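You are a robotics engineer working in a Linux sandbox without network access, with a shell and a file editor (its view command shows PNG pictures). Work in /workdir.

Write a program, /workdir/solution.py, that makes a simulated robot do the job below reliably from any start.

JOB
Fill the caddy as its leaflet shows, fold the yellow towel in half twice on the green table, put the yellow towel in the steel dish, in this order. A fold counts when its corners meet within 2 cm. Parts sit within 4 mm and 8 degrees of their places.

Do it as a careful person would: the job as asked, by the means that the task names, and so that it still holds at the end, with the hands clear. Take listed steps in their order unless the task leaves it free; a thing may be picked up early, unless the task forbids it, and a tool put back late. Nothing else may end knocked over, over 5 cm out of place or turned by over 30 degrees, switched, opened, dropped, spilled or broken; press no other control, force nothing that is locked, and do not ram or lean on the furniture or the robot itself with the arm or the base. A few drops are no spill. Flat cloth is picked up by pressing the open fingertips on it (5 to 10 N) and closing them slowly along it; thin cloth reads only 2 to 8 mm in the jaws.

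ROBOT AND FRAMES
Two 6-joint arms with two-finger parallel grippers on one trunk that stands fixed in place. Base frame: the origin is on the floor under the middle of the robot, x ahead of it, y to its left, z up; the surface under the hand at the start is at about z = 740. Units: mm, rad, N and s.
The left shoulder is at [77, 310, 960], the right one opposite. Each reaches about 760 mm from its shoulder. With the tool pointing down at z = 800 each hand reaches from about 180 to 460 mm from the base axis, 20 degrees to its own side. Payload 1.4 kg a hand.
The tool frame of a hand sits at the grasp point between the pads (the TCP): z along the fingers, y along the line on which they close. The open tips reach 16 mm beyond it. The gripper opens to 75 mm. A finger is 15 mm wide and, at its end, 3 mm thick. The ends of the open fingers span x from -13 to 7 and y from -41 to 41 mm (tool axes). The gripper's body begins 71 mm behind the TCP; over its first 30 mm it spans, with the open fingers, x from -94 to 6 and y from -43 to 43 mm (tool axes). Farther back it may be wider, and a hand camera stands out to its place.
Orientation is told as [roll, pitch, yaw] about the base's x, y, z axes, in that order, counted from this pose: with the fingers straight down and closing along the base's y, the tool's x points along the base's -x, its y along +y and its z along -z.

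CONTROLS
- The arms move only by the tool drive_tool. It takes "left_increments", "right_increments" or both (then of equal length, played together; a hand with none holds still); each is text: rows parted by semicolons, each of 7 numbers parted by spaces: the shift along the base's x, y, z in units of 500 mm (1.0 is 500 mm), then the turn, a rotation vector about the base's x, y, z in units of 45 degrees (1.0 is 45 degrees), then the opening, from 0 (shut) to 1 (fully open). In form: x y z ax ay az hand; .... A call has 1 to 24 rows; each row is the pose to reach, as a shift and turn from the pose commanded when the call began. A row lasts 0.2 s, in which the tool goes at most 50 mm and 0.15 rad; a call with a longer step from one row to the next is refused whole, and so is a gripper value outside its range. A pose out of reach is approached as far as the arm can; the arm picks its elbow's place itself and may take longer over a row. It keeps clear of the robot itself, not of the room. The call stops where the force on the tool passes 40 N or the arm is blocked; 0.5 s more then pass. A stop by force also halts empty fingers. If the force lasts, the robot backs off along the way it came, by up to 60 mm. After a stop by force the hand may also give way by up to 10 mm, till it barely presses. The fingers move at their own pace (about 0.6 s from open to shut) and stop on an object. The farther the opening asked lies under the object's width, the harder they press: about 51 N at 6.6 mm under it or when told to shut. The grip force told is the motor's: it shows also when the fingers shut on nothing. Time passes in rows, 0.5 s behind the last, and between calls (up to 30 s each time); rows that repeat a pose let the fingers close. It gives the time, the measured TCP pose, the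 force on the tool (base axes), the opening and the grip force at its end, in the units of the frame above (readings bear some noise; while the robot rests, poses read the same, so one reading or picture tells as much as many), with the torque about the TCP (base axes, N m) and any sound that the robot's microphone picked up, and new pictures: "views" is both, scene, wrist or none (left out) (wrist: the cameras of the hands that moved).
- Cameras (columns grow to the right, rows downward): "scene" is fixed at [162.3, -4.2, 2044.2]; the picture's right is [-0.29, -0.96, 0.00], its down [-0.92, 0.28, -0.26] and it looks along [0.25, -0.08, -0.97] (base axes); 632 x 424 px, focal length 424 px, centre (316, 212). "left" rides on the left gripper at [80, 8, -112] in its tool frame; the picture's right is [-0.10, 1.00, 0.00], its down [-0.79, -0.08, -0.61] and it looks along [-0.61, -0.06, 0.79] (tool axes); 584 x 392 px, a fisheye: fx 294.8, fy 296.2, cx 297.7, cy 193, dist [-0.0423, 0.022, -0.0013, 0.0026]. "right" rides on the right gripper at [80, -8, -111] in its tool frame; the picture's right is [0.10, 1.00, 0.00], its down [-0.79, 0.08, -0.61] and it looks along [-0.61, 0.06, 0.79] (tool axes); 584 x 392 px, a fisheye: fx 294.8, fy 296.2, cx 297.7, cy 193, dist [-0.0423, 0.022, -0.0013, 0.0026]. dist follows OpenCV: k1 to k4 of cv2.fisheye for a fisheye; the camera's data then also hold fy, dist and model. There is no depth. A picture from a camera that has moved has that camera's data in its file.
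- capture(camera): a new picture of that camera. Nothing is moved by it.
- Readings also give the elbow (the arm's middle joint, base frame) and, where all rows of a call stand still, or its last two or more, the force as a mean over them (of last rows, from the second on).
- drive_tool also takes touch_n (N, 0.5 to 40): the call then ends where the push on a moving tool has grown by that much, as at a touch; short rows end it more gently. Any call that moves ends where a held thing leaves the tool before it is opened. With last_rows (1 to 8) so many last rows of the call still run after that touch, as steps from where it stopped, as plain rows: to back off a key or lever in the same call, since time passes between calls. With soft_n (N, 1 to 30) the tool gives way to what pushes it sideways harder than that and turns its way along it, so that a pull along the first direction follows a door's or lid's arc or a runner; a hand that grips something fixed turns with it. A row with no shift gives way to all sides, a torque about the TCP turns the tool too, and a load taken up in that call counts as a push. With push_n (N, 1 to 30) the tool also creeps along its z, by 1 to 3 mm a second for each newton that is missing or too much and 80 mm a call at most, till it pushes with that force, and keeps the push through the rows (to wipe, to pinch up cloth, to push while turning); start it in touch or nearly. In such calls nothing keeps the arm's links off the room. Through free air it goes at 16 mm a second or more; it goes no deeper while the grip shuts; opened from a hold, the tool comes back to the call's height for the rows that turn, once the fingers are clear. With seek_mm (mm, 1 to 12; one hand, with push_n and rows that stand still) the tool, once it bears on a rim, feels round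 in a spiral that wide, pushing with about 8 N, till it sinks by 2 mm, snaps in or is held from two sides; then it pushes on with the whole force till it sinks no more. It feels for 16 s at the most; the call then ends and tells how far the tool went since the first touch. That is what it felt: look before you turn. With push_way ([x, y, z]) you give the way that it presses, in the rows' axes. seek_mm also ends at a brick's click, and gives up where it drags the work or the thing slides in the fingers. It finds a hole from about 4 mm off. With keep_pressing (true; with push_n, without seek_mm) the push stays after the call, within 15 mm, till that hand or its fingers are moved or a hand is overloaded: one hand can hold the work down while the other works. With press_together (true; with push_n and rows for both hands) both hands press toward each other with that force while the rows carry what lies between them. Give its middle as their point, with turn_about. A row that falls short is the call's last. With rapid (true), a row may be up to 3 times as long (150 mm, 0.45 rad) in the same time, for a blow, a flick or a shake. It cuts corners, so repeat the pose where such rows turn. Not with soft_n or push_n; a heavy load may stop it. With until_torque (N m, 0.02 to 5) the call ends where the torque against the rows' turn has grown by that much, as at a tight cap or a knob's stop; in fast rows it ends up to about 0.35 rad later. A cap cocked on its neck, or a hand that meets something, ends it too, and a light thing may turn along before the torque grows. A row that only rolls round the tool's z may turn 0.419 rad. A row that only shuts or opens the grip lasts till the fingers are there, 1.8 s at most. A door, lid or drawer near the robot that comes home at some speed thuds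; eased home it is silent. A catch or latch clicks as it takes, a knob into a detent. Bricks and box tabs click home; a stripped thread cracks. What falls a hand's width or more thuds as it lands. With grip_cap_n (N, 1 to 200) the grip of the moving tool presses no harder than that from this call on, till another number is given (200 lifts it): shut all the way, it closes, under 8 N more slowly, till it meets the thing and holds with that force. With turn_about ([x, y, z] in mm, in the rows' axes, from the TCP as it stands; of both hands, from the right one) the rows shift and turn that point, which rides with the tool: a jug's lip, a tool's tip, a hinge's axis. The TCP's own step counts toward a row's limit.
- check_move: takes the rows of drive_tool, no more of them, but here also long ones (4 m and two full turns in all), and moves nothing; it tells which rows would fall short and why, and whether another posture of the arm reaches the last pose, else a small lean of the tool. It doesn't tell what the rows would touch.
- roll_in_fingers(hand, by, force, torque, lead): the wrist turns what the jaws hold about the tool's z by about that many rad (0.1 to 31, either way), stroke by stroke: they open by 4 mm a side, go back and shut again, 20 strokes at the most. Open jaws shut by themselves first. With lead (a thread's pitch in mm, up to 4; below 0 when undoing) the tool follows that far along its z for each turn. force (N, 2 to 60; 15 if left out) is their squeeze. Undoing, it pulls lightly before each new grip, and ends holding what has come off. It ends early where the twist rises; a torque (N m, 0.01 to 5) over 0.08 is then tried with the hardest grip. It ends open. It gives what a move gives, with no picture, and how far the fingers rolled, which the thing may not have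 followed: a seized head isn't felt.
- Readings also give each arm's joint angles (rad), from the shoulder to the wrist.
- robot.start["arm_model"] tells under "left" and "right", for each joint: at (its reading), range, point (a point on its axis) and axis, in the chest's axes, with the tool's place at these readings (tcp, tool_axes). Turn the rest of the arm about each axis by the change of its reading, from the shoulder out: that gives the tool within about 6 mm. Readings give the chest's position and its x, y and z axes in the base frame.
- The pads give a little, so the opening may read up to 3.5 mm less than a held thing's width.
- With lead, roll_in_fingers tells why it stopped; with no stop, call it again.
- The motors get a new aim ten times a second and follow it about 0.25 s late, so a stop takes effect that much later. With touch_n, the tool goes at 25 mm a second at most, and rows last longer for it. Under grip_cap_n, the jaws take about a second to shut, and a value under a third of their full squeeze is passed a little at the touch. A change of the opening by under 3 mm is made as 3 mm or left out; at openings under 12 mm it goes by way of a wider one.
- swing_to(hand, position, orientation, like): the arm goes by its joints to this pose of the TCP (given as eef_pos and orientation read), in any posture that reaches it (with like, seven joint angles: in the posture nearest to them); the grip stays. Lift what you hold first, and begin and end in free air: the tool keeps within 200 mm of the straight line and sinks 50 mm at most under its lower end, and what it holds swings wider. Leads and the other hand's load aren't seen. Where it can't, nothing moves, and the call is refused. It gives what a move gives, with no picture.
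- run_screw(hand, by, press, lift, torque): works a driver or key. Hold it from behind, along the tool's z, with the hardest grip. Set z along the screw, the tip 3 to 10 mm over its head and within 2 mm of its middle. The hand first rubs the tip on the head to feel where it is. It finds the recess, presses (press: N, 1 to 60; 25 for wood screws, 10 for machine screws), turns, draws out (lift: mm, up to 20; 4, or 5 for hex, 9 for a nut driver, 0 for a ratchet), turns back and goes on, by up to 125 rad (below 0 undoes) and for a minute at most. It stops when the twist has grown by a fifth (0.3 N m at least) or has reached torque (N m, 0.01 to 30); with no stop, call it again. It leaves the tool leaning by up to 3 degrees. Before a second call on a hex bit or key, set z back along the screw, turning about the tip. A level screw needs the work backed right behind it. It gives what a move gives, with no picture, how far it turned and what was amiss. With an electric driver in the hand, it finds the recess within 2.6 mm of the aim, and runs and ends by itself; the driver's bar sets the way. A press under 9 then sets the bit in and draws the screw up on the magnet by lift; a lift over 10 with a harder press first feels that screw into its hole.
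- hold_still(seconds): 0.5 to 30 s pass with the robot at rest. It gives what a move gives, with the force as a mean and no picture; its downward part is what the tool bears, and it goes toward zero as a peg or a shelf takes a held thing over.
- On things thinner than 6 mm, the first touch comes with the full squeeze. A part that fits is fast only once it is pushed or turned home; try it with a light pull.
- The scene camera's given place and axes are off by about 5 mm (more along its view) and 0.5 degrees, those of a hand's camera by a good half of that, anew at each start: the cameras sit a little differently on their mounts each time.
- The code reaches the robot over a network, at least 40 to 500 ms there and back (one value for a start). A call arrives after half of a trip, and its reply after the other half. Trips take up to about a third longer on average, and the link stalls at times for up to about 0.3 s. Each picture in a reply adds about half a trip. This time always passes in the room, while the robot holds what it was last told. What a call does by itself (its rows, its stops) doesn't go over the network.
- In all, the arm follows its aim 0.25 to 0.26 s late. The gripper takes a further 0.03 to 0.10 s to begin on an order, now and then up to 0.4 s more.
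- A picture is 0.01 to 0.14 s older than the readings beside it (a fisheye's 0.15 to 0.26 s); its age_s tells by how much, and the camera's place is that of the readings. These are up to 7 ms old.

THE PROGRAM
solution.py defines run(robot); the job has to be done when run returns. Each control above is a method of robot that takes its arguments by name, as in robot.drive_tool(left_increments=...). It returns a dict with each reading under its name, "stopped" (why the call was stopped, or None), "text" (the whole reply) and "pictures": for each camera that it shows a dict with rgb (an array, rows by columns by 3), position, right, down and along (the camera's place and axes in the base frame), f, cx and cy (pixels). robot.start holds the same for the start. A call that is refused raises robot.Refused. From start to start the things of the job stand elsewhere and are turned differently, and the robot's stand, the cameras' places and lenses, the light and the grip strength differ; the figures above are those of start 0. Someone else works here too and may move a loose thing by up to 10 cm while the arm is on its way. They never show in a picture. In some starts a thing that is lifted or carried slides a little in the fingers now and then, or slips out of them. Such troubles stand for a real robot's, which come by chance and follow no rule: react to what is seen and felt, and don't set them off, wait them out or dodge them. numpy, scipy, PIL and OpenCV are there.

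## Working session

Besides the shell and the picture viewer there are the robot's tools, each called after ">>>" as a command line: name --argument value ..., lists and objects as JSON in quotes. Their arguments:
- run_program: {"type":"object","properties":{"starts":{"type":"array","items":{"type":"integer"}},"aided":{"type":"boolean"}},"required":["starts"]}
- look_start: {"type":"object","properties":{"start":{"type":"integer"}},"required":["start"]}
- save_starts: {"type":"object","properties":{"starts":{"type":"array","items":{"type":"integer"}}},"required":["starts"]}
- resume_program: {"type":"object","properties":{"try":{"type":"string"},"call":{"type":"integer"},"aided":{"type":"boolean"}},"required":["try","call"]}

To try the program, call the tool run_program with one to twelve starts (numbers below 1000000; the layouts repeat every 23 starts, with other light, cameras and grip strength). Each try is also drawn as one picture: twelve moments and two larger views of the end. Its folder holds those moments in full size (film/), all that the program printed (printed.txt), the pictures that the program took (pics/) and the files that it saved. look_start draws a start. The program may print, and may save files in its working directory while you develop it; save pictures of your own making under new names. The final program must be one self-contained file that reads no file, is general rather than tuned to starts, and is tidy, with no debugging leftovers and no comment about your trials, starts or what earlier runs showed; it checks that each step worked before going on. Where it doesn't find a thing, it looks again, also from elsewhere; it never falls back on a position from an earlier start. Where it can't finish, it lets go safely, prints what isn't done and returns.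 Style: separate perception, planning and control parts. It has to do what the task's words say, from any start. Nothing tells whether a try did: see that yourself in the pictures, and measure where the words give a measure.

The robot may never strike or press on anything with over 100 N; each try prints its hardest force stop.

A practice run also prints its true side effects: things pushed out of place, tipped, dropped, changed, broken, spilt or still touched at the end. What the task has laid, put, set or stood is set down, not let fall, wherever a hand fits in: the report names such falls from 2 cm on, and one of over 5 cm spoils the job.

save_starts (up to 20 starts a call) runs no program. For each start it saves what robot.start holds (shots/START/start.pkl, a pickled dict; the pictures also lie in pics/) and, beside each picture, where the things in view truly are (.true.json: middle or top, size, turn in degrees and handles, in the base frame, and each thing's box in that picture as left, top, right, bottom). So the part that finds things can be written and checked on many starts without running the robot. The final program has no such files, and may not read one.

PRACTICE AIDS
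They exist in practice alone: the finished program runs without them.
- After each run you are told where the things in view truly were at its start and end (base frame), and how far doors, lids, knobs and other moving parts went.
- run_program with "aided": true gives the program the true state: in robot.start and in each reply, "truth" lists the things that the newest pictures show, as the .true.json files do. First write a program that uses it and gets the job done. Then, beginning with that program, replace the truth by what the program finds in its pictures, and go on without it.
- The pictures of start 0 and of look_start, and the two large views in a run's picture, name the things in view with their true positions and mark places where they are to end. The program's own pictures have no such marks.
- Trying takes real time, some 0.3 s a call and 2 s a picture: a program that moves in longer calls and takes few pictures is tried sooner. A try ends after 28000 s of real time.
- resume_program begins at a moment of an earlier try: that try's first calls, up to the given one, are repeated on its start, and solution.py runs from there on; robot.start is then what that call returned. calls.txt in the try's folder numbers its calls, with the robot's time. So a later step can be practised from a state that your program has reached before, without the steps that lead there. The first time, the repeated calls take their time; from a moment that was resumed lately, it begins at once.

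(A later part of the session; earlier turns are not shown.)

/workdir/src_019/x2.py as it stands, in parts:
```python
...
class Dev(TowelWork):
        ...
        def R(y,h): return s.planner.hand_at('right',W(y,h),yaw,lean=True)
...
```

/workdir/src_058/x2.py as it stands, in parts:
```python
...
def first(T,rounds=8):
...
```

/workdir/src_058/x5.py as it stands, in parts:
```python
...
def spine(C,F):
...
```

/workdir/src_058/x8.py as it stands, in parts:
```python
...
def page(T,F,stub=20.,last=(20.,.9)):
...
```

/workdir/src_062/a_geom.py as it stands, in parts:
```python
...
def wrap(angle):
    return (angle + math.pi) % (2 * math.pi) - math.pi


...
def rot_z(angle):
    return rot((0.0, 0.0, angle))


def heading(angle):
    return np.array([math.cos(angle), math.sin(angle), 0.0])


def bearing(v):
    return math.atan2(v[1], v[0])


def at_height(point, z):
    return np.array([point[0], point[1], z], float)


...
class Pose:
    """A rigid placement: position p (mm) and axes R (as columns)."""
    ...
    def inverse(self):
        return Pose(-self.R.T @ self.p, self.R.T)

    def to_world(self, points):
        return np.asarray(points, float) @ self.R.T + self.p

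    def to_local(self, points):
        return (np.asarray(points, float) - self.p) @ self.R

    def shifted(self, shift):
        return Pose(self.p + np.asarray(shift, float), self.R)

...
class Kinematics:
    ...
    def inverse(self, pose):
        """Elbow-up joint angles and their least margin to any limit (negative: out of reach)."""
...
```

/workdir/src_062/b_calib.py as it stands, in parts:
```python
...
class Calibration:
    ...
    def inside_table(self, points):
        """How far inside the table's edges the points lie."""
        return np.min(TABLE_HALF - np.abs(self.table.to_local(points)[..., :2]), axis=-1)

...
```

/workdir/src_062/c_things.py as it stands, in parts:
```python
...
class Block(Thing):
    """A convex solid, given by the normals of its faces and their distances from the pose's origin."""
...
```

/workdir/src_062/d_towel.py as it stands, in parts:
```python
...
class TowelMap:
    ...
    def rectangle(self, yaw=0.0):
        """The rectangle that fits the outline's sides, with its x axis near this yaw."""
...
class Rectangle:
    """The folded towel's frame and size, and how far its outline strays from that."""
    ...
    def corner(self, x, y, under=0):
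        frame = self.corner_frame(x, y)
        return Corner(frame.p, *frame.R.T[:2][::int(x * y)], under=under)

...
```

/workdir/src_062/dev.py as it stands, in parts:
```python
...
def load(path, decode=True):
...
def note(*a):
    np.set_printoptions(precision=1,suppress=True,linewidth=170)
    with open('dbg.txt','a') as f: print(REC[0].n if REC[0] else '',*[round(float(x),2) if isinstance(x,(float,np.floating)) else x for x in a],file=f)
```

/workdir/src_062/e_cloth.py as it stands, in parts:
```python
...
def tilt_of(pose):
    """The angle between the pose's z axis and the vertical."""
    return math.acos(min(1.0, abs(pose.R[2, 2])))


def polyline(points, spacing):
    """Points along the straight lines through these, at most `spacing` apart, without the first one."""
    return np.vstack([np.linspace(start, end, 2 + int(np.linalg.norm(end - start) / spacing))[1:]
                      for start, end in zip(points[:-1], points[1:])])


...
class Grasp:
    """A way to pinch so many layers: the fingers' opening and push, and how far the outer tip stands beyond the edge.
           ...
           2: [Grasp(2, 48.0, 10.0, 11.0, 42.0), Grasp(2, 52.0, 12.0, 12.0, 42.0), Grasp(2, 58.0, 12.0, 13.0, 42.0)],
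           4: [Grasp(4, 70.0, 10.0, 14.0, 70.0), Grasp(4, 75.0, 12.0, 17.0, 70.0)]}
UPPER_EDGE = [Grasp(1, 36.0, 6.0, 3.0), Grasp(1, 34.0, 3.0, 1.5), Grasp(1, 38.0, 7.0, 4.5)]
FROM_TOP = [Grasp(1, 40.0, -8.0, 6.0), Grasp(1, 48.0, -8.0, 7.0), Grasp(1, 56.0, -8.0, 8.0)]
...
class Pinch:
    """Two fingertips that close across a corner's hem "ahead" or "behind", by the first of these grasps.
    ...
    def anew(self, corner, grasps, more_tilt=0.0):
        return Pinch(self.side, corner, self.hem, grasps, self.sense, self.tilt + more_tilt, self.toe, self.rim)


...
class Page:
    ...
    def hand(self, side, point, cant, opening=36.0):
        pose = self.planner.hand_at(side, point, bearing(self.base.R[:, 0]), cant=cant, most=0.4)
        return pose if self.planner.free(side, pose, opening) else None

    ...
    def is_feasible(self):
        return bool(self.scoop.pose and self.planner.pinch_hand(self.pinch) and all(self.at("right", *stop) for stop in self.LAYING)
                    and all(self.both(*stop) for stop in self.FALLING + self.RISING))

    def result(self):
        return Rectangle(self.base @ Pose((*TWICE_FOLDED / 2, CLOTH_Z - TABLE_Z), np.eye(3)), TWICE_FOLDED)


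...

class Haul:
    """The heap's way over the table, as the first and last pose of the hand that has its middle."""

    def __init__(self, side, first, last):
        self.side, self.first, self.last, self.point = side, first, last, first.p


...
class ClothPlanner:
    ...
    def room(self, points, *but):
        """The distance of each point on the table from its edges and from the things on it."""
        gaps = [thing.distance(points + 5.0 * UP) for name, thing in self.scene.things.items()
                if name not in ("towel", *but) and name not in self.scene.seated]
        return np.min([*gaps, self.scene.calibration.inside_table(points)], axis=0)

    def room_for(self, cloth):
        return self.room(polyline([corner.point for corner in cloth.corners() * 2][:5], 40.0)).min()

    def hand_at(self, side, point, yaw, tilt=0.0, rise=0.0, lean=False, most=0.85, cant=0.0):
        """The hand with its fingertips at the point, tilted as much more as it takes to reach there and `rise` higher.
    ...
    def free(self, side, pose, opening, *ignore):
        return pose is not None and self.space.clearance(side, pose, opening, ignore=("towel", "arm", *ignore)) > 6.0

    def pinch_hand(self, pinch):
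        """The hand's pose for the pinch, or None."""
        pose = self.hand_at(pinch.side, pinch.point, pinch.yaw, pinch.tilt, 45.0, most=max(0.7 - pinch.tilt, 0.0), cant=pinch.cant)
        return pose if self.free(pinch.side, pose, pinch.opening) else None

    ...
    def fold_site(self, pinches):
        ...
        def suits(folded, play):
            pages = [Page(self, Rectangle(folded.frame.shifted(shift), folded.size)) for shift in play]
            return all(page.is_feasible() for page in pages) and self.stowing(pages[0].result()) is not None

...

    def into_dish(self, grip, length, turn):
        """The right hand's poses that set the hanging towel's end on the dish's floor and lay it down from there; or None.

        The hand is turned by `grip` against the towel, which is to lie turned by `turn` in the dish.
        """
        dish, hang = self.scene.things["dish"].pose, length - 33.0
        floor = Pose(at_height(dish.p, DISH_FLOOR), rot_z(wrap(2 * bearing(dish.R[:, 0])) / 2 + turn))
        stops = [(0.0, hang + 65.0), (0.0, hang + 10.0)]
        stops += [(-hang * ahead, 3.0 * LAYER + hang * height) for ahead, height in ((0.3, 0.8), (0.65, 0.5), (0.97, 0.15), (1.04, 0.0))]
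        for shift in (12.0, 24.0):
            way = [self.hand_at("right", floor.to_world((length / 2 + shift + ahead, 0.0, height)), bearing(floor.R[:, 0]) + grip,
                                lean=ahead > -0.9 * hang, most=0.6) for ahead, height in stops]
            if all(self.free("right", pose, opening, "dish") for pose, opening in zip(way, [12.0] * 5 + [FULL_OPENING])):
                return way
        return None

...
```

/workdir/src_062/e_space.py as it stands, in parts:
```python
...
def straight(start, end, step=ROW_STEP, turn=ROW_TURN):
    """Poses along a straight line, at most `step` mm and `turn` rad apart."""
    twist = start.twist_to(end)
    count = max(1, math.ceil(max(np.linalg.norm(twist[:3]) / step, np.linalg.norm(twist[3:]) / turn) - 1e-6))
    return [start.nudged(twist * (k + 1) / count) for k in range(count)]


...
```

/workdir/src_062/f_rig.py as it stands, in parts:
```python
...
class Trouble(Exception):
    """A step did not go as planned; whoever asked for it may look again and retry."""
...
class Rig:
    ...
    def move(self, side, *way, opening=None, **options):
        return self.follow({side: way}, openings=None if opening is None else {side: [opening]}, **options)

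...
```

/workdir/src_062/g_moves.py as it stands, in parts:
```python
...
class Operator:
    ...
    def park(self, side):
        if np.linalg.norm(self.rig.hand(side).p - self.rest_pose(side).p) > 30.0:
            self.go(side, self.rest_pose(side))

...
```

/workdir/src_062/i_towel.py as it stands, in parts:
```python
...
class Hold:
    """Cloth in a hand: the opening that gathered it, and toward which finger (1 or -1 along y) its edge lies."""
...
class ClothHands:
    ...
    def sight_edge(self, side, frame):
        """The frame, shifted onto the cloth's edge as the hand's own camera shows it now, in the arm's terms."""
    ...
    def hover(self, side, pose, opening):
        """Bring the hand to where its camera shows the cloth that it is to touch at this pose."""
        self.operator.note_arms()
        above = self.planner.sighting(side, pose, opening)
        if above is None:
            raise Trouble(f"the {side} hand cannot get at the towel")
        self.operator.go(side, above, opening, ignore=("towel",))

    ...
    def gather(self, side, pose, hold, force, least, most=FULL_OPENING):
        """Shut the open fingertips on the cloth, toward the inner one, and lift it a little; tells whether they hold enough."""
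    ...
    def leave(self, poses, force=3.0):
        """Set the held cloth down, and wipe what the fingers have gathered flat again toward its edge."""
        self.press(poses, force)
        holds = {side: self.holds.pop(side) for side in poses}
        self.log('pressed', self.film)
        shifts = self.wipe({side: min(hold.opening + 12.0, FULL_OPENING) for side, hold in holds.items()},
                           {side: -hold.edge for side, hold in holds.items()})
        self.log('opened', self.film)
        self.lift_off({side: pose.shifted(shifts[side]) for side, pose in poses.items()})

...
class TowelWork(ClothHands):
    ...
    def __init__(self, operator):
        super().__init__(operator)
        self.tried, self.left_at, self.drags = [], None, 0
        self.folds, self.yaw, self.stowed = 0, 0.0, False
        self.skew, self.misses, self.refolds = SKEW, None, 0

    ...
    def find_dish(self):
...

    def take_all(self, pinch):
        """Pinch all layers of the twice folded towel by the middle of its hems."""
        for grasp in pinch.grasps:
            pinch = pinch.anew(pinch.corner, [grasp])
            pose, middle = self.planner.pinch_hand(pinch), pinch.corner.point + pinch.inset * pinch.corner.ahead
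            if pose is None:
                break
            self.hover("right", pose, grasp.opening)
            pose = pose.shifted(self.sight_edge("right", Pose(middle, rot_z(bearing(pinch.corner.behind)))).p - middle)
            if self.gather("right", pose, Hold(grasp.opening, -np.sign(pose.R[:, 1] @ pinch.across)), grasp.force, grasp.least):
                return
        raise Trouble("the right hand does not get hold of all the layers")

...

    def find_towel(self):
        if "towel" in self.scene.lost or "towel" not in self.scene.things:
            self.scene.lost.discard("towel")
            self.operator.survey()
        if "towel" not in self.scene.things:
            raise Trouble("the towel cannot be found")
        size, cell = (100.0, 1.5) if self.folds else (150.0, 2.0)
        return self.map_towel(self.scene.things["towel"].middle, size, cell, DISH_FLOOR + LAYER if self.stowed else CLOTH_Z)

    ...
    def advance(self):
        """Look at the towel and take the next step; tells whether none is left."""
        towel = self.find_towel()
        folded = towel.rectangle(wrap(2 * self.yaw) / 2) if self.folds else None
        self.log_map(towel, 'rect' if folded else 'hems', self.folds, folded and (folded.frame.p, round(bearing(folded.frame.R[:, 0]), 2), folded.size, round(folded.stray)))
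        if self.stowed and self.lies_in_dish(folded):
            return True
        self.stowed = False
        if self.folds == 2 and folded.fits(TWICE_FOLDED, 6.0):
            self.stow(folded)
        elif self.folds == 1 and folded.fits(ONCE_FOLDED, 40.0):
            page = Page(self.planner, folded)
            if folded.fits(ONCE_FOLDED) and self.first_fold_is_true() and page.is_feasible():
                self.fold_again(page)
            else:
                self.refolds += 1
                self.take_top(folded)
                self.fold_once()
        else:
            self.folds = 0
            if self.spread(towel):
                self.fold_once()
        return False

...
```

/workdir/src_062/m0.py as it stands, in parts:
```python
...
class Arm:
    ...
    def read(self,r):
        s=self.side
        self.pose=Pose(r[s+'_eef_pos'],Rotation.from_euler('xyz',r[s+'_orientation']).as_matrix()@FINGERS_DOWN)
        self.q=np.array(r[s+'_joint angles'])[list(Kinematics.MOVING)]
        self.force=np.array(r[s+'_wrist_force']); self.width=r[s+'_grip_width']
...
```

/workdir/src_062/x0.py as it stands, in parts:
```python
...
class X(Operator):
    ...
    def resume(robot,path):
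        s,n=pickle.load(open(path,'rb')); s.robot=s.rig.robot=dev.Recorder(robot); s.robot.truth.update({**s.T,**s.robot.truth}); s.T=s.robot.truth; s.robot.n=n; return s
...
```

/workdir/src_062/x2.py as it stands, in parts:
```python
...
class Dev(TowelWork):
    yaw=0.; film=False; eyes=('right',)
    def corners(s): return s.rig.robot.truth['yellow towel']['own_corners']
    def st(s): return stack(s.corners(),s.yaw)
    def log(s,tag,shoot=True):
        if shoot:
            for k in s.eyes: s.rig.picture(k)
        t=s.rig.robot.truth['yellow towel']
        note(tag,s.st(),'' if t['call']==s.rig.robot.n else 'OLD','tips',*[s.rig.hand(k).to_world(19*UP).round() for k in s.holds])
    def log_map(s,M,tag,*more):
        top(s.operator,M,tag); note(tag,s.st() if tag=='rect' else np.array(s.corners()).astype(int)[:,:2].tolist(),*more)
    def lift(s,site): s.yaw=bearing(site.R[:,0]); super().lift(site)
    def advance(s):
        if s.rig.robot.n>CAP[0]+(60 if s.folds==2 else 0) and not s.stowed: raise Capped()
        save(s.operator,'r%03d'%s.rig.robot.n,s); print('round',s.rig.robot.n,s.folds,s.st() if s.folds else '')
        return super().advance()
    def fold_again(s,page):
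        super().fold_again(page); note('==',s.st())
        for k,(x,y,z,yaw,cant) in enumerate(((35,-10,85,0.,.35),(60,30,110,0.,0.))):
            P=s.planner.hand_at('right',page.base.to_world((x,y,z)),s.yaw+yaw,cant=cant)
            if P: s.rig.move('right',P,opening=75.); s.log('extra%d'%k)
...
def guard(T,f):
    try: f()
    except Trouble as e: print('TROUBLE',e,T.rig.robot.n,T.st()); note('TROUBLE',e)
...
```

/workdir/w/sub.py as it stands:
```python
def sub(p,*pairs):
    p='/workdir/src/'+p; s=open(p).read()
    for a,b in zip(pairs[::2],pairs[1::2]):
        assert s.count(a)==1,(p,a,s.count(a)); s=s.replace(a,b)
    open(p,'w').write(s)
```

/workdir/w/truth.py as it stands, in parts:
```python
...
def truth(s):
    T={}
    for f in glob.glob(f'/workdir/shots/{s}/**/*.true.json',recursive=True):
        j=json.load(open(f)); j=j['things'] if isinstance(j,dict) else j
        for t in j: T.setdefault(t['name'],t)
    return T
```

```bash
cd /workdir; python - <<'E'
import sys,re; sys.path.insert(0,'w')
from sub import sub
s=open('src/e_cloth.py').read()
i=s.index('    def into_dish(self, grip')
s=s[:i]+'''    def towel_tracks(self, folded):
        """Ways for the twice folded towel's tail to the dish's rim, as frames with x toward the spine; the shortest first.

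        The towel can turn about its tail, the middle of the side opposite the spine, and go straight ahead.
        """
        length, gate = folded.size[1], self.gate()
        start = Pose(at_height(folded.frame.to_world((0.0, -length / 2, 0.0)), TABLE_Z), folded.frame.R @ rot_z(math.pi / 2))
        for forward in np.arange(0.0, 181.0, 30.0):
            turning = start @ Pose((forward, 0.0, 0.0), np.eye(3))
            goal = gate @ Pose((max(gate.to_local(turning.p)[0] + 40.0, -length / 2), 0.0, 0.0), np.eye(3))
            course = bearing(goal.p - turning.p)
            turns = np.linspace(0.0, wrap(course - bearing(start.R[:, 0]) + 2.0) - 2.0, 4)
            stops = [start, *(turning @ Pose(np.zeros(3), rot_z(turn)) for turn in turns), Pose(goal.p, rot_z(course))]
            track = [frame for before, after in zip(stops, stops[1:]) for frame in straight(before, after, 25.0, 0.2)]
            cloths = [Rectangle(frame @ Pose((length / 2, 0.0, 0.0), rot_z(-math.pi / 2)), folded.size) for frame in track]
            if min(self.room_for(cloth, "dish") for cloth in cloths) > -15.0 and all(
                    self.room_for(cloth) > 5.0 for cloth, frame in zip(cloths, track) if frame.R[:, 0] @ gate.R[:, 0] < 0.6):
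                yield track

    def gate(self):
        """The frame on the table at the middle of the dish's left rim, with x across the dish."""
        dish = self.scene.things["dish"].pose
        across = rot_z(wrap(2 * bearing(dish.R[:, 0])) / 2 - math.pi / 2)
        return Pose(at_height(dish.p - DISH_HALF[1] * across[:, 0], TABLE_Z), across)

    def slide_by(self, pinch, track, arm):
        """The slide by this pinch along the track and into the dish, as far as the right hand can follow it."""
        gate, grip = self.gate(), pinch.yaw - bearing(track[0].R[:, 0])
        stops = [frame @ Pose((arm, 0.0, 0.0), np.eye(3)) for frame in track]
        stops = [frame for frame in stops if gate.to_local(frame.p)[0] < ENTRY[0][0] - 10.0 or frame.R[:, 0] @ gate.R[:, 0] < 0.6]
        outside = len(stops)
        stops = [frame.shifted(SLIDE_HEIGHT * UP) for frame in stops]
        stops += [gate @ Pose((ahead, 0.0, height), np.eye(3)) for ahead, height in ENTRY]
        way = []
        for frame in stops:
            pose = self.hand_at("right", frame.p, bearing(frame.R[:, 0]) + grip, most=0.5, cant=pinch.cant)
            if not self.free("right", pose, 12.0, "dish"):
                return Slide(pinch, way[:outside], False)
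            way.append(pose)
        return Slide(pinch, way, True)

    def stowing(self, folded):
        """The slide that takes the twice folded towel into the dish, or else the farthest toward it; or None."""
        pinches = [Pinch("right", folded.corner(1, 1), "ahead", BY_SPINE, sense) for sense in (1.0, -1.0)]
        for track in self.towel_tracks(folded):
            slides = [self.slide_by(pinch, track, folded.size[1] - BY_SPINE[0].opening + 18.0)
                      for pinch in pinches if self.pinch_hand(pinch)]
            best = max(slides, key=lambda slide: len(slide.way), default=None)
            if best is not None and len(best.way) > 3:
                return best
        return None
'''
open('src/e_cloth.py','w').write(s)
sub('src/e_cloth.py','''    def room_for(self, cloth):
        return self.room(polyline([corner.point for corner in cloth.corners() * 2][:5], 40.0)).min()''','''    def room_for(self, cloth, *but):
        return self.room(polyline([corner.point for corner in cloth.corners() * 2][:5], 40.0), *but).min()''',
''',
           4: [Grasp(4, 70.0, 10.0, 14.0, 70.0), Grasp(4, 75.0, 12.0, 17.0, 70.0)]}''','''}
BY_SPINE = [Grasp(3, opening, 8.0, force, TWICE_FOLDED[0] / 2) for opening, force in ((52.0, 10.0), (56.0, 12.0), (60.0, 14.0))]''',
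'''class Haul:''','''# The folded towel is slid by its spine, held this high; and over the rim through these places (ahead, height).
SLIDE_HEIGHT, ENTRY = 20.0, ((-45.0, 55.0), (5.0, 90.0), (50.0, 90.0), (98.0, 62.0), (128.0, 36.0), (150.0, 14.0))


class Slide:
    """The twice folded towel's way, as the poses of the hand that has pinched its spine; it may end short of the dish."""

    def __init__(self, pinch, way, complete):
        self.pinch, self.way, self.complete = pinch, way, complete


class Haul:''',
'return all(page.is_feasible() for page in pages) and self.stowing(pages[0].result()) is not None','return all(page.is_feasible() for page in pages)')
s=open('src/i_towel.py').read()
i=s.index('    def take_all(self'); j=s.index('    def find_towel(self')
s=s[:i]+'''    def take_spine(self, pinch):
        """Pinch all layers of the twice folded towel by the middle of its spine; gives how far off the plan that was."""
        for grasp in pinch.grasps:
            pinch = pinch.anew(pinch.corner, [grasp])
            pose, middle = self.planner.pinch_hand(pinch), pinch.corner.point + pinch.inset * pinch.corner.ahead
            if pose is None:
                break
            self.hover("right", pose, grasp.opening)
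            pose = pose.shifted(self.sight_edge("right", Pose(middle, rot_z(bearing(pinch.corner.behind)))).p - middle)
            if self.gather("right", pose, Hold(grasp.opening, -np.sign(pose.R[:, 1] @ pinch.across)), grasp.force, 5.5):
                return
        raise Trouble("the right hand does not get hold of all the layers")

    def stow(self, folded):
        """Slide the twice folded towel over the rim into the dish, or as far toward it as one hold allows."""
        if not self.slides:
            self.find_dish()
        slide, rig = self.planner.stowing(folded), self.rig
        if slide is None:
            raise Trouble("the right hand cannot bring the towel to the dish")
        note('stow', slide.pinch.sense, slide.complete, [round(tilt_of(pose), 2) for pose in slide.way[::3]])
        self.take_spine(slide.pinch)
        self.log('pinched')
        for pose in slide.way[-len(ENTRY):] if slide.complete and self.film else ():  # build: drop
            rig.move("right", *slide.way[:[p is pose for p in slide.way].index(True) + 1], step=15.0, rest=0)  # build: drop
            slide.way = slide.way[[p is pose for p in slide.way].index(True) + 1:] or [pose]  # build: drop
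            self.log('entry')
        last = slide.way[-1]
        rig.move("right", *slide.way, step=15.0)
        moved = last @ self.planner.pinch_hand(slide.pinch).inverse() @ folded.frame
        self.yaw += wrap(bearing(-last.R[:, 0]) - slide.pinch.yaw) 
        self.scene.things["towel"].middle = last.p - 40.0 * heading(self.yaw + math.pi / 2)
        self.slides, self.stowed = self.slides + 1, slide.complete
        self.leave({"right": last.shifted((-4.0 if slide.complete else 6.0 - SLIDE_HEIGHT) * UP)})

'''+s[j:]
open('src/i_towel.py','w').write(s)
sub('src/i_towel.py','''        moved = last @ self.planner.pinch_hand(slide.pinch).inverse() @ folded.frame
        self.yaw += wrap(bearing(-last.R[:, 0]) - slide.pinch.yaw) 
''','''        self.yaw = bearing(folded.frame.R[:, 0]) + bearing(-last.R[:, 0]) - slide.pinch.yaw
''','self.folds, self.yaw, self.stowed = 0, 0.0, False','self.folds, self.yaw, self.slides, self.stowed = 0, 0.0, 0, False',
'towel.rectangle(wrap(2 * self.yaw) / 2)','towel.rectangle(self.yaw)')
sub('src/x2.py',"'tips',*[s.rig.hand(k).to_world(19*UP).round() for k in s.holds])","'tips',*[s.rig.hand(k).to_world(19*UP).round() for k in s.holds],*(['dish',s.rig.robot.truth['steel dish'].get('top') or s.rig.robot.truth['steel dish'].get('middle')] if s.folds==2 else []))",
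"    yaw=0.; film","    yaw=0.; slides=0; film")
E
cat src/dev.py; sed -n 1,51p src/x1.py
```

```text
"""Development-only helpers (recording)."""
import pickle, cv2, numpy as np, time
class Recorder:
    def __init__(self, robot):
        self._r = robot; self.Refused = robot.Refused; self.start = robot.start; self.n = 0
        self.f = open('log.pkl', 'wb'); self._save('start', {}, robot.start); self.last = robot.start; self.truth = {}
        self._truth(robot.start); REC[0] = self
    def _truth(self, r):
        t = r.get('truth')
        if t:
            for th in (t['things'] if isinstance(t, dict) else t):
                self.truth[th['name']] = dict(th, call=self.n)
    def _save(self, name, kw, r):
        r = dict(r); r['pictures'] = {c: dict(p, rgb=cv2.imencode('.png', p['rgb'])[1]) for c, p in r.get('pictures', {}).items()}
        pickle.dump((self.n, name, kw, r), self.f); self.f.flush()
    def __getattr__(self, name):
        fn = getattr(self._r, name)
        def call(**kw):
            self.n += 1
            r = fn(**kw); self._save(name, kw, r); self._truth(r); self.last = r
            return r
        return call
def load(path, decode=True):
    out = []
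    with open(path, 'rb') as f:
        while True:
            try: n, name, kw, r = pickle.load(f)
            except (EOFError, pickle.UnpicklingError): break
            if decode:
                for p in r['pictures'].values(): p['rgb'] = cv2.imdecode(p['rgb'], 1)
            out.append((n, name, kw, r))
    return out
REC=[None]
def note(*a):
    np.set_printoptions(precision=1,suppress=True,linewidth=170)
    with open('dbg.txt','a') as f: print(REC[0].n if REC[0] else '',*[round(float(x),2) if isinstance(x,(float,np.floating)) else x for x in a],file=f)
"""dev-only: aided experiment helpers (2)"""
from h_caddy import *
import dev, pickle, time, os, types
np.set_printoptions(precision=1,suppress=True,linewidth=170)
def ticket(path='/workdir/w/ticket'):
    k=0
    while True:
        try: os.close(os.open(f'{path}_{k}',os.O_CREAT|os.O_EXCL)); return k
        except FileExistsError: k+=1
def fresh(robot,run,call):
    """an Operator for a resumed try without a pickled state"""
    L=dev.load(f'/workdir/runs/{run}/log.pkl'); robot=dev.Recorder(robot); robot.n=call
    op=Operator(types.SimpleNamespace(start=L[0][3])); rig=op.rig; rig.robot=robot
    for n,name,kw,r in L[1:call+1]:
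        if name!='drive_tool': continue
        rig.take(r)
        for s in SIDES:
            if f'{s}_increments' in kw:
                row=np.array(kw[f'{s}_increments'].split(';')[-1].split(),float); a=rig.arms[s]
                a.aim=a.read if (r['stopped'] or 'out of reach' in r['text']) else a.aim.nudged(np.r_[row[:3]*500,row[3:6]*math.pi/4]); a.opening=row[6]*75
    for l in L[:call+1]:
        for t in l[3].get('truth',[]) or []: robot.truth[t['name']]=dict(t,call=l[0])
    return op
def save(op,tag,*more):
    r=op.rig.robot; op.rig.robot=None; pickle.dump((op,r.n,r.truth,*more),open(f'state_{tag}.pkl','wb')); op.rig.robot=r; note('saved',tag)
def resume(robot,path):
    op,n,truth,*more=pickle.load(open(path,'rb')); r=op.rig.robot=dev.Recorder(robot); r.truth.update({**truth,**r.truth}); r.n=n; return (op,*more)
def tow(op,tag=''):
    r=op.rig.robot; t=r.truth['yellow towel']; c=np.array(t['own_corners'])
    note(tag,'corners',c.astype(int).tolist(),'open',t['lies_open'],'top',t['top_z'],'' if t['call']==r.n else 'OLD',{k:v for k,v in t.items() if k not in('name','centre','corners','top_z','own_corners','lies_open','box','call')} or ''); return c
def reach(op,side,p,yaw=None,tilt=0.0,rise=0,lean=False):
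    az=op.space.kinematics[side].azimuth(p); yaw=az if yaw is None else yaw
    for t in np.arange(tilt,1.3,0.05):
        R=rot(-t*heading(az+math.pi/2))@hand_axes(yaw) if lean else hand_axes(yaw,t*np.sign(math.cos(yaw-az)))
        P=tip_pose(p,R)
        if op.space.reaches(side,P) and op.space.reaches(side,P.shifted((0,0,rise))): return P
def pinch(op,poses,opening=40,force=6,rows=6,lift=25,shot=()):
    rig=op.rig
    for k,P in poses.items(): op.go(k,P.shifted((0,0,45)),opening,ignore=('towel',))
    rig.follow({k:[P.shifted((0,0,8))] for k,P in poses.items()},step=25); rig.settle({k:P.shifted((0,0,8)) for k,P in poses.items()},1.0,2)
    up={k:rig.arms[k].aim for k in poses}; f0={k:rig.arms[k].force for k in poses}
    rig.nudge({k:np.array([0,0,-8,0,0,0])+rig.arms[k].give(P,-force*UP,P.to_world((0,0,16))) for k,P in poses.items()},step=10,rest=2)
    for k,P in poses.items(): note(k,'press dev',P.twist_to(rig.hand(k))[:3],'f',rig.arms[k].force-f0[k],'tilt',round(math.degrees(math.acos(min(1,-P.R[2,2])))))
    for k in shot: rig.picture(k)
    if not rig.grip({k:0 for k in poses},rows): note('cut',rig.reply['stopped'][:70]); rig.grip({k:0 for k in poses},2)
    rig.drive({k:straight(rig.arms[k].aim,up[k].shifted((0,0,lift-8)),12,.1)+[up[k].shifted((0,0,lift-8))] for k in poses})
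    for k in poses: note(k,'width',rig.arms[k].width)
    for k in shot: rig.picture(k)
    return {k:rig.arms[k].width>1.0 for k in poses}
def release(op,sides,opening=40,lift=60):
    op.rig.grip({k:opening for k in sides},3); op.rig.follow({k:[op.space.lifted(k,op.rig.hand(k),op.rig.hand(k).p[2]+lift)] for k in sides},step=25)Traceback (most recent call last):
  File "<stdin>", line 58, in <module>
  File "/workdir/w/sub.py", line 2, in sub
    p='/workdir/src/'+p; s=open(p).read()
                           ~~~~^^^
FileNotFoundError: [Errno 2] No such file or directory: '/workdir/src/src/e_cloth.py'
```

```bash
cd /workdir; python - <<'E'
import sys,re; sys.path.insert(0,'w')
from sub import sub
sub('e_cloth.py','''    def room_for(self, cloth):
        return self.room(polyline([corner.point for corner in cloth.corners() * 2][:5], 40.0)).min()''','''    def room_for(self, cloth, *but):
        return self.room(polyline([corner.point for corner in cloth.corners() * 2][:5], 40.0), *but).min()''',
''',
           4: [Grasp(4, 70.0, 10.0, 14.0, 70.0), Grasp(4, 75.0, 12.0, 17.0, 70.0)]}''','''}
BY_SPINE = [Grasp(3, opening, 8.0, force, TWICE_FOLDED[0] / 2) for opening, force in ((52.0, 10.0), (56.0, 12.0), (60.0, 14.0))]''',
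'''class Haul:''','''# The folded towel is slid by its spine, held this high; and over the rim through these places (ahead, height).
SLIDE_HEIGHT, ENTRY = 20.0, ((-45.0, 55.0), (5.0, 90.0), (50.0, 90.0), (98.0, 62.0), (128.0, 36.0), (150.0, 14.0))


class Slide:
    """The twice folded towel's way, as the poses of the hand that has pinched its spine; it may end short of the dish."""

    def __init__(self, pinch, way, complete):
        self.pinch, self.way, self.complete = pinch, way, complete


class Haul:''',
'return all(page.is_feasible() for page in pages) and self.stowing(pages[0].result()) is not None','return all(page.is_feasible() for page in pages)')
s=open('src/i_towel.py').read()
i=s.index('    def take_all(self'); j=s.index('    def find_towel(self')
s=s[:i]+'''    def take_spine(self, pinch):
        """Pinch all layers of the twice folded towel by the middle of its spine."""
        for grasp in pinch.grasps:
            pinch = pinch.anew(pinch.corner, [grasp])
            pose, middle = self.planner.pinch_hand(pinch), pinch.corner.point + pinch.inset * pinch.corner.ahead
            if pose is None:
                break
            self.hover("right", pose, grasp.opening)
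            pose = pose.shifted(self.sight_edge("right", Pose(middle, rot_z(bearing(pinch.corner.behind)))).p - middle)
            if self.gather("right", pose, Hold(grasp.opening, -np.sign(pose.R[:, 1] @ pinch.across)), grasp.force, 5.5):
                return
        raise Trouble("the right hand does not get hold of all the layers")

    def stow(self, folded):
        """Slide the twice folded towel over the rim into the dish, or as far toward it as one hold allows."""
        if not self.slides:
            self.find_dish()
        slide, rig = self.planner.stowing(folded), self.rig
        if slide is None:
            raise Trouble("the right hand cannot bring the towel to the dish")
        note('stow', slide.pinch.sense, slide.complete, [round(tilt_of(pose), 2) for pose in slide.way[::3]])
        self.take_spine(slide.pinch)
        self.log('pinched')
        last = slide.way[-1]
        self.yaw = bearing(folded.frame.R[:, 0]) + bearing(-last.R[:, 0]) - slide.pinch.yaw
        for k in range(len(ENTRY), 0, -1) if slide.complete and self.film else ():  # build: drop
            rig.move("right", *slide.way[:len(slide.way) - k + 1], step=15.0, rest=0); slide.way = slide.way[len(slide.way) - k + 1:] or [last]; self.log('entry')  # build: drop
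        rig.move("right", *slide.way, step=15.0)
        self.scene.things["towel"].middle = last.p - 40.0 * heading(self.yaw + math.pi / 2)
        self.slides, self.stowed = self.slides + 1, slide.complete
        self.leave({"right": last.shifted((-4.0 if slide.complete else 6.0 - SLIDE_HEIGHT) * UP)})

'''+s[j:]
open('src/i_towel.py','w').write(s)
sub('i_towel.py','self.folds, self.yaw, self.stowed = 0, 0.0, False','self.folds, self.yaw, self.slides, self.stowed = 0, 0.0, 0, False',
'towel.rectangle(wrap(2 * self.yaw) / 2)','towel.rectangle(self.yaw)',
"        self.log('pressed', self.film)\n","","        self.log('opened', self.film)\n","")
sub('x2.py',"'tips',*[s.rig.hand(k).to_world(19*UP).round() for k in s.holds])","'tips',*[s.rig.hand(k).to_world(19*UP).round() for k in s.holds],*(['dish',np.round(s.rig.robot.truth['steel dish']['centre'][:2])] if s.folds==2 else []))",
"    yaw=0.; film","    yaw=0.; slides=0; film")
E
cat > /tmp/rp/t1.py <<'E'
import sys; sys.path[:0]=['/workdir/src','/workdir/w']
from x2 import *
import pickle,time
op,n,truth,T=pickle.load(open('/workdir/runs/062_start67/state_r334.pkl','rb'))
print(truth['steel dish'])
C=T.planner; d0=op.scene.things['dish']; cal=op.scene.calibration; t0=cal.table; l0=op.scene.things['leaflet']; print(l0.pose.p,t0.p)
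for dx,dy in ((0,0),(50,0),(0,-50),(0,150),(-100,-100),(-50,50),(-100,0),(0,50),(50,100),(0,-100),(0,100),(-50,0)):
    s=np.array([dx,dy,0.]); op.scene.things['dish']=Block.box(Pose(np.array([395,-535,755.])+s,d0.pose.R),DISH_HALF); cal.table=t0.shifted(s)
    import copy; l=copy.copy(l0); l.pose=l0.pose.shifted(s); op.scene.things['leaflet']=l
    for c in ((400,-115,0),(425,-150,.15),(390,-90,-.15)):
        f=Rectangle(Pose((c[0]+min(dx,0)*.3+max(dx,0)*.5,max(c[1],-535+dy+107+95),743),rot_z(c[2])),TWICE_FOLDED); out=[]; t=time.time()
        for k in range(4):
            sl=C.stowing(f)
            if sl is None: out.append(None); break
            last=sl.way[-1]; yaw=bearing(f.frame.R[:,0])+bearing(-last.R[:,0])-sl.pinch.yaw
            out.append((sl.pinch.sense,len(sl.way),round(max(map(tilt_of,sl.way)),2),last.p[:2].round().tolist(),round(wrap(yaw),1)))
            if sl.complete: out.append('ok'); break
            f=Rectangle(Pose(at_height(last.to_world(19*UP)-41*heading(yaw+math.pi/2),743),rot_z(yaw)),TWICE_FOLDED)
        print(dx,dy,str(out).replace('np.float64',''),round(time.time()-t,1))
E
cd /tmp/rp; python t1.py
```

```text
{'name': 'steel dish', 'centre': [395.0, -535.0, 755.0], 'size': [215.0, 285.0, 30.0], 'yaw': -90.0, 'tilt': 0, 'foot_top_z': [740.0, 770.0], 'call': 334}
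[730.9 204.9 740. ] [ 547.3 -149.3  740. ]Traceback (most recent call last):
  File "/tmp/rp/t1.py", line 8, in <module>
    s=np.array([dx,dy,0.]); op.scene.things['dish']=Block.box(Pose(np.array([395,-535,755.])+s,d0.pose.R),DISH_HALF); cal.table=t0.shifted(s)
                                                                                                                      ^^^^^^^^^
AttributeError: property 'table' of 'Calibration' object has no setter
```

```bash
cd /tmp/rp; sed -i 's/cal.table=t0.shifted(s)/type(cal).table=t0.shifted(s)/' t1.py; python t1.py
```

```text
{'name': 'steel dish', 'centre': [395.0, -535.0, 755.0], 'size': [215.0, 285.0, 30.0], 'yaw': -90.0, 'tilt': 0, 'foot_top_z': [740.0, 770.0], 'call': 334}
[730.9 204.9 740. ] [ 547.3 -149.3  740. ]
0 0 [(-1.0, 7, 0.49, [499.0, -123.0], -1.0), None] 0.2
0 0 [(-1.0, 6, 0.44, [520.0, -139.0], -0.8), None] 0.2
0 0 [(-1.0, 10, 0.22, [492.0, -202.0], -1.9), (1.0, 17, 0.19, [393.0, -581.0], 3.1), 'ok'] 0.1
50 0 [(-1.0, 5, 0.49, [504.0, -101.0], -0.7), None] 0.2
50 0 [(-1.0, 5, 0.44, [522.0, -121.0], -0.5), None] 0.2
50 0 [(-1.0, 4, 0.35, [476.0, -69.0], -0.6), None] 0.3
0 -50 [(-1.0, 7, 0.49, [499.0, -123.0], -1.0), None] 0.2
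0 -50 [(-1.0, 6, 0.44, [518.0, -137.0], -0.7), None] 0.2
0 -50 [(-1.0, 10, 0.24, [492.0, -204.0], -1.9), (1.0, 19, 0.22, [391.0, -631.0], 3.1), 'ok'] 0.1
0 150 [(-1.0, 6, 0.4, [435.0, 14.0], -0.3), None] 0.3
0 150 [(-1.0, 8, 0.53, [459.0, 7.0], -0.3), None] 0.2
0 150 [(-1.0, 5, 0.49, [425.0, 40.0], -0.3), None] 0.3
-100 -100 [(-1.0, 12, 0.49, [470.0, -255.0], -2.2), (1.0, 23, 0.19, [293.0, -681.0], 3.1), 'ok'] 0.1
-100 -100 [None] 0.1
-100 -100 [(-1.0, 11, 0.28, [461.0, -207.0], -1.9), (1.0, 24, 0.19, [293.0, -681.0], 3.1), 'ok'] 0.1
-50 50 [(-1.0, 11, 0.2, [498.0, -229.0], -1.9), (1.0, 16, 0.19, [343.0, -531.0], 3.1), 'ok'] 0.1
-50 50 [(-1.0, 7, 0.35, [495.0, -104.0], -0.7), None] 0.2
-50 50 [(-1.0, 11, 0.22, [478.0, -200.0], -1.9), (1.0, 17, 0.19, [343.0, -531.0], 3.1), 'ok'] 0.1
-100 0 [(-1.0, 11, 0.24, [479.0, -239.0], -2.0), (1.0, 19, 0.19, [293.0, -581.0], 3.1), 'ok'] 0.1
-100 0 [(-1.0, 8, 0.44, [513.0, -171.0], -1.1), None] 0.2
-100 0 [(-1.0, 11, 0.35, [458.0, -213.0], -2.0), (1.0, 20, 0.19, [293.0, -581.0], 3.1), 'ok'] 0.1
0 50 [(-1.0, 7, 0.49, [499.0, -123.0], -1.0), None] 0.3
0 50 [(-1.0, 6, 0.35, [499.0, -95.0], -0.6), None] 0.3
0 50 [(-1.0, 10, 0.22, [494.0, -198.0], -1.9), (1.0, 14, 0.19, [393.0, -531.0], 3.1), 'ok'] 0.1
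50 100 [(-1.0, 5, 0.44, [483.0, -56.0], -0.5), None] 0.3
50 100 [(-1.0, 7, 0.49, [486.0, -22.0], -0.3), None] 0.2
50 100 [(-1.0, 4, 0.4, [460.0, -27.0], -0.4), None] 0.4
0 -100 [(-1.0, 7, 0.49, [499.0, -123.0], -1.0), None] 0.2
0 -100 [(-1.0, 6, 0.44, [517.0, -136.0], -0.7), None] 0.2
0 -100 [(-1.0, 10, 0.24, [491.0, -205.0], -1.9), (1.0, 21, 0.4, [387.0, -681.0], 3.0), 'ok'] 0.1
0 100 [(-1.0, 7, 0.53, [485.0, -76.0], -0.8), None] 0.2
0 100 [(-1.0, 7, 0.4, [466.0, -24.0], -0.4), None] 0.3
0 100 [(-1.0, 5, 0.35, [458.0, -41.0], -0.7), None] 0.3
-50 0 [(-1.0, 12, 0.4, [488.0, -250.0], -2.1), (1.0, 19, 0.19, [343.0, -581.0], 3.1), 'ok'] 0.1
-50 0 [(-1.0, 7, 0.4, [513.0, -148.0], -0.9), None] 0.2
-50 0 [(-1.0, 11, 0.2, [479.0, -198.0], -1.9), (1.0, 19, 0.19, [343.0, -581.0], 3.1), 'ok'] 0.1
```

```bash
cd /workdir; grep -n "TABLE_HALF =" src/*.py; python - <<'E'
import sys,re; sys.path.insert(0,'w')
from sub import sub
sub('e_cloth.py','wrap(course - bearing(start.R[:, 0]) + 2.0) - 2.0','wrap(course - bearing(start.R[:, 0]) - 1.5) + 1.5',
'''            if min(self.room_for(cloth, "dish") for cloth in cloths) > -15.0 and all(
                    self.room_for(cloth) > 5.0 for cloth, frame in zip(cloths, track) if frame.R[:, 0] @ gate.R[:, 0] < 0.6):
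''','''            if all(self.room_for(cloth, "table", *["dish"][:int(frame.R[:, 0] @ gate.R[:, 0] > 0.6)]) > 5.0
                   for cloth, frame in zip(cloths[2:], track[2:])):
''',
'''        return np.min([*gaps, self.scene.calibration.inside_table(points)], axis=0)''','''        return np.min(gaps if "table" in but else [*gaps, self.scene.calibration.inside_table(points)], axis=0)''')
E
cd /tmp/rp; python t1.py
```

```text
src/b_calib.py:7:TABLE_HALF = np.array([360.0, 600.0])
{'name': 'steel dish', 'centre': [395.0, -535.0, 755.0], 'size': [215.0, 285.0, 30.0], 'yaw': -90.0, 'tilt': 0, 'foot_top_z': [740.0, 770.0], 'call': 334}
[730.9 204.9 740. ] [ 547.3 -149.3  740. ]
0 0 [(-1.0, 14, 0.24, [307.0, -265.0], 2.2), (1.0, 15, 0.19, [393.0, -581.0], 3.1), 'ok'] 0.1
0 0 [(-1.0, 12, 0.24, [335.0, -287.0], 2.1), (1.0, 14, 0.19, [393.0, -581.0], 3.1), 'ok'] 0.1
0 0 [(-1.0, 14, 0.2, [290.0, -244.0], 2.3), (1.0, 16, 0.19, [393.0, -581.0], 3.1), 'ok'] 0.1
50 0 [(-1.0, 14, 0.53, [337.0, -270.0], 2.3), (1.0, 15, 0.24, [441.0, -581.0], 3.1), 'ok'] 0.1
50 0 [(-1.0, 11, 0.2, [357.0, -283.0], 2.1), (1.0, 14, 0.24, [441.0, -581.0], 3.1), 'ok'] 0.1
50 0 [(-1.0, 14, 0.35, [319.0, -249.0], 2.3), (1.0, 16, 0.24, [441.0, -581.0], 3.1), 'ok'] 0.1
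0 -50 [(-1.0, 14, 0.24, [307.0, -265.0], 2.2), (1.0, 17, 0.22, [391.0, -631.0], 3.1), 'ok'] 0.1
0 -50 [(-1.0, 12, 0.31, [337.0, -291.0], 2.2), (1.0, 16, 0.22, [391.0, -631.0], 3.1), 'ok'] 0.1
0 -50 [(-1.0, 15, 0.49, [299.0, -253.0], 2.4), (1.0, 18, 0.22, [391.0, -631.0], 3.1), 'ok'] 0.1
0 150 [(-1.0, 18, 0.22, [323.0, -192.0], 2.4), (1.0, 13, 0.19, [393.0, -431.0], 3.1), 'ok'] 0.1
0 150 [(-1.0, 17, 0.2, [337.0, -193.0], 2.4), (1.0, 10, 0.19, [393.0, -431.0], 3.1), 'ok'] 0.1
0 150 [(-1.0, 19, 0.49, [329.0, -177.0], 2.6), (1.0, 11, 0.19, [393.0, -431.0], 3.1), 'ok'] 0.1
-100 -100 [(-1.0, 10, 0.19, [252.0, -209.0], 1.7), None] 0.1
-100 -100 [(-1.0, 13, 0.28, [307.0, -291.0], 2.2), (1.0, 16, 0.19, [293.0, -681.0], 3.1), 'ok'] 0.1
-100 -100 [(-1.0, 9, 0.19, [236.0, -125.0], 1.2), None] 0.1
-50 50 [(-1.0, 13, 0.24, [292.0, -266.0], 2.3), (1.0, 10, 0.19, [343.0, -531.0], 3.1), 'ok'] 0.1
-50 50 [(-1.0, 15, 0.28, [323.0, -269.0], 2.2), (1.0, 11, 0.19, [343.0, -531.0], 3.1), 'ok'] 0.1
-50 50 [(-1.0, 11, 0.19, [244.0, -171.0], 1.6), None] 0.1
-100 0 [(-1.0, 10, 0.19, [251.0, -199.0], 1.6), None] 0.1
-100 0 [(-1.0, 12, 0.4, [310.0, -296.0], 2.2), (1.0, 13, 0.19, [293.0, -581.0], 3.1), 'ok'] 0.1
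-100 0 [(-1.0, 9, 0.19, [237.0, -121.0], 1.2), None] 0.1
0 50 [(-1.0, 14, 0.24, [307.0, -265.0], 2.2), (1.0, 13, 0.19, [393.0, -531.0], 3.1), 'ok'] 0.1
0 50 [(-1.0, 14, 0.44, [340.0, -271.0], 2.2), (1.0, 10, 0.19, [393.0, -531.0], 3.1), 'ok'] 0.0
0 50 [(-1.0, 14, 0.22, [292.0, -246.0], 2.3), (1.0, 14, 0.19, [393.0, -531.0], 3.1), 'ok'] 0.1
50 100 [(-1.0, 16, 0.28, [343.0, -217.0], 2.4), (1.0, 14, 0.19, [443.0, -481.0], 3.1), 'ok'] 0.1
50 100 [(-1.0, 17, 0.22, [360.0, -216.0], 2.3), (1.0, 13, 0.19, [443.0, -481.0], 3.1), 'ok'] 0.1
50 100 [(-1.0, 17, 0.31, [329.0, -224.0], 2.4), (1.0, 14, 0.19, [443.0, -481.0], 3.1), 'ok'] 0.1
0 -100 [(-1.0, 14, 0.24, [307.0, -265.0], 2.2), (1.0, 19, 0.4, [387.0, -681.0], 3.0), 'ok'] 0.1
0 -100 [(-1.0, 12, 0.4, [338.0, -292.0], 2.2), (1.0, 18, 0.4, [387.0, -681.0], 3.0), 'ok'] 0.1
0 -100 [(-1.0, 15, 0.44, [299.0, -253.0], 2.4), (1.0, 20, 0.4, [387.0, -681.0], 3.0), 'ok'] 0.1
0 100 [(-1.0, 17, 0.28, [321.0, -220.0], 2.4), (1.0, 13, 0.19, [393.0, -481.0], 3.1), 'ok'] 0.1
0 100 [(-1.0, 16, 0.28, [339.0, -221.0], 2.4), (1.0, 10, 0.19, [393.0, -481.0], 3.1), 'ok'] 0.1
0 100 [(-1.0, 16, 0.44, [309.0, -228.0], 2.4), (1.0, 13, 0.19, [393.0, -481.0], 3.1), 'ok'] 0.1
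-50 0 [(-1.0, 13, 0.35, [296.0, -270.0], 2.3), (1.0, 15, 0.19, [343.0, -581.0], 3.1), 'ok'] 0.1
-50 0 [(-1.0, 13, 0.22, [320.0, -288.0], 2.1), (1.0, 12, 0.19, [343.0, -581.0], 3.1), 'ok'] 0.1
-50 0 [(-1.0, 11, 0.19, [244.0, -173.0], 1.6), None] 0.1
```

```bash
cd /workdir; python - <<'E'
import sys,re; sys.path.insert(0,'w')
from sub import sub
s=open('src/e_cloth.py').read()
i=s.index('    def towel_tracks(self')
s=s[:i]+'''    def gate(self):
        """The frame on the table at the middle of the dish's left rim, with x across the dish."""
        dish = self.scene.things["dish"].pose
        across = rot_z(wrap(2 * bearing(dish.R[:, 0])) / 2 - math.pi / 2)
        return Pose(at_height(dish.p - DISH_HALF[1] * across[:, 0], TABLE_Z), across)

    def tracks(self, folded):
        """Free ways for the twice folded towel to the dish's rim, as frames of its tail; the shortest first."""
        start, gate = tail_of(folded), self.gate()
        for forward, usual in itertools.product(np.arange(0.0, 181.0, 30.0), (1.5, -2.0)):
            turning = start @ Pose((forward, 0.0, 0.0), np.eye(3))
            goal = gate.to_world((max(gate.to_local(turning.p)[0] + 60.0, -folded.size[1] / 2), 0.0, 0.0))
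            course = bearing(goal - turning.p)
            turns = np.linspace(0.0, wrap(course - bearing(start.R[:, 0]) - usual) + usual, 4)
            stops = [start, *(turning @ Pose(np.zeros(3), rot_z(turn)) for turn in turns), Pose(goal, rot_z(course))]
            track = [tail for before, after in zip(stops, stops[1:]) for tail in straight(before, after, 25.0, 0.2)]
            bound = [tail.R[:, 0] @ gate.R[:, 0] > 0.6 for tail in track]
            if all(self.room_for(with_tail(tail), "table", *["dish"] * int(inbound)) > 5.0
                   for tail, inbound in zip(track[2:], bound[2:])):
                yield [tail for tail, inbound in zip(track, bound)
                       if not inbound or gate.to_local(tail.to_world((SLIDE_ARM, 0.0, 0.0)))[0] < ENTRY[0][0] - 10.0]

    def slide_by(self, pinch, folded, track):
        """The slide by this pinch along the track and into the dish, as far as the right hand can follow it."""
        grip, way = pinch.yaw - bearing(folded.frame.R[:, 1]), []
        stops = [tail @ Pose((SLIDE_ARM, 0.0, SLIDE_HEIGHT), np.eye(3)) for tail in track]
        for stop in stops + [self.gate() @ Pose((ahead, 0.0, height), np.eye(3)) for ahead, height in ENTRY]:
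            pose = self.hand_at("right", stop.p, bearing(stop.R[:, 0]) + grip, most=0.45, cant=pinch.cant)
            if not self.free("right", pose, 12.0, "dish"):
                count = min(len(way), len(track))
                return Slide(pinch, way[:count], with_tail(track[count - 1]) if count else folded, False)
            way.append(pose)
        return Slide(pinch, way, with_tail(self.gate() @ Pose((DISH_HALF[1] - TWICE_FOLDED[1] / 2, 0.0, 0.0), np.eye(3))), True)

    def stowing(self, folded, holds=2):
        """The first of at most so many slides that take the twice folded towel into the dish; or None."""
        pinches = [Pinch("right", folded.corner(1, 1), "ahead", BY_SPINE, sense) for sense in (1.0, -1.0)]
        pinches = [pinch for pinch in pinches if self.pinch_hand(pinch)]
        for track in self.tracks(folded) if pinches else ():
            slide = max((self.slide_by(pinch, folded, track) for pinch in pinches), key=lambda slide: len(slide.way))
            if slide.complete or holds > 1 and len(slide.way) > 3 and self.stowing(slide.result, holds - 1):
                return slide
        return None
'''
open('src/e_cloth.py','w').write(s)
s=open('src/e_cloth.py').read()
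i=s.index('# The folded towel is slid'); j=s.index('class Haul:')
s=s[:i]+'''# The twice folded towel is drawn by its spine, which is held this far from the opposite side (its tail) and this high.
# It can turn about its tail and go straight ahead. The spine passes the dish's rim through these places (ahead, height).
SLIDE_ARM, SLIDE_HEIGHT = 116.0, 20.0
ENTRY = ((-45.0, 55.0), (5.0, 90.0), (50.0, 90.0), (98.0, 62.0), (128.0, 36.0), (150.0, 14.0))


def tail_of(folded):
    """The frame on the table at the middle of the twice folded towel's open side, with x toward its spine."""
    return Pose(at_height(folded.frame.to_world((0.0, -folded.size[1] / 2, 0.0)), TABLE_Z), folded.frame.R @ rot_z(math.pi / 2))


def with_tail(tail):
    return Rectangle(tail @ Pose((TWICE_FOLDED[1] / 2, 0.0, CLOTH_Z - TABLE_Z), rot_z(-math.pi / 2)), TWICE_FOLDED)


class Slide:
    """The twice folded towel's way, as the poses of the hand that has pinched its spine; it may end short of the dish."""

    def __init__(self, pinch, way, result, complete):
        self.pinch, self.way, self.result, self.complete = pinch, way, result, complete


'''+s[j:]
open('src/e_cloth.py','w').write(s)
sub('i_towel.py','''        self.yaw = bearing(folded.frame.R[:, 0]) + bearing(-last.R[:, 0]) - slide.pinch.yaw
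''','''        self.yaw, self.scene.things["towel"].middle = bearing(slide.result.frame.R[:, 0]), slide.result.frame.p
''','''        self.scene.things["towel"].middle = last.p - 40.0 * heading(self.yaw + math.pi / 2)
''','','self.planner.stowing(folded), self.rig','self.planner.stowing(folded) or self.planner.stowing(folded, 3), self.rig')
E
cd /tmp/rp; python t1.py | cut -c1-150 | grep -v "(-1.0, [0-9]*, [0-9.]*, \[[0-9., -]*\], 2\..), (1.0.*ok"; cd /workdir; cat > solution.py <<'E'
import sys; sys.path.insert(0,'/workdir/src')
from x2 import *
def run(robot):
    op,T=resume(robot,'/workdir/runs/062_start67/state_r334.pkl'); T.film=True; op.park('left')
    def go():
        for k in range(4):
            if T.stowed: T.stow=lambda f:None
            if T.advance() or 'stow' in vars(T): break
    guard(T,go); print('END',T.st())
E
```

```text
{'name': 'steel dish', 'centre': [395.0, -535.0, 755.0], 'size': [215.0, 285.0, 30.0], 'yaw': -90.0, 'tilt': 0, 'foot_top_z': [740.0, 770.0], 'call': 
[730.9 204.9 740. ] [ 547.3 -149.3  740. ]
-100 -100 [(-1.0, 12, 0.49, [470.0, -255.0], -2.2), (1.0, 23, 0.19, [293.0, -681.0], 3.1), 'ok'] 0.2
-100 -100 [(-1.0, 11, 0.28, [461.0, -207.0], -1.9), (1.0, 24, 0.19, [293.0, -681.0], 3.1), 'ok'] 0.2
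-50 50 [(-1.0, 11, 0.22, [478.0, -200.0], -1.9), (1.0, 17, 0.19, [343.0, -531.0], 3.1), 'ok'] 0.1
-100 0 [(-1.0, 11, 0.24, [479.0, -239.0], -2.0), (1.0, 19, 0.19, [293.0, -581.0], 3.1), 'ok'] 0.1
-100 0 [(-1.0, 11, 0.35, [458.0, -213.0], -2.0), (1.0, 20, 0.19, [293.0, -581.0], 3.1), 'ok'] 0.1
-50 0 [(-1.0, 11, 0.2, [479.0, -198.0], -1.9), (1.0, 19, 0.19, [343.0, -581.0], 3.1), 'ok'] 0.1
```

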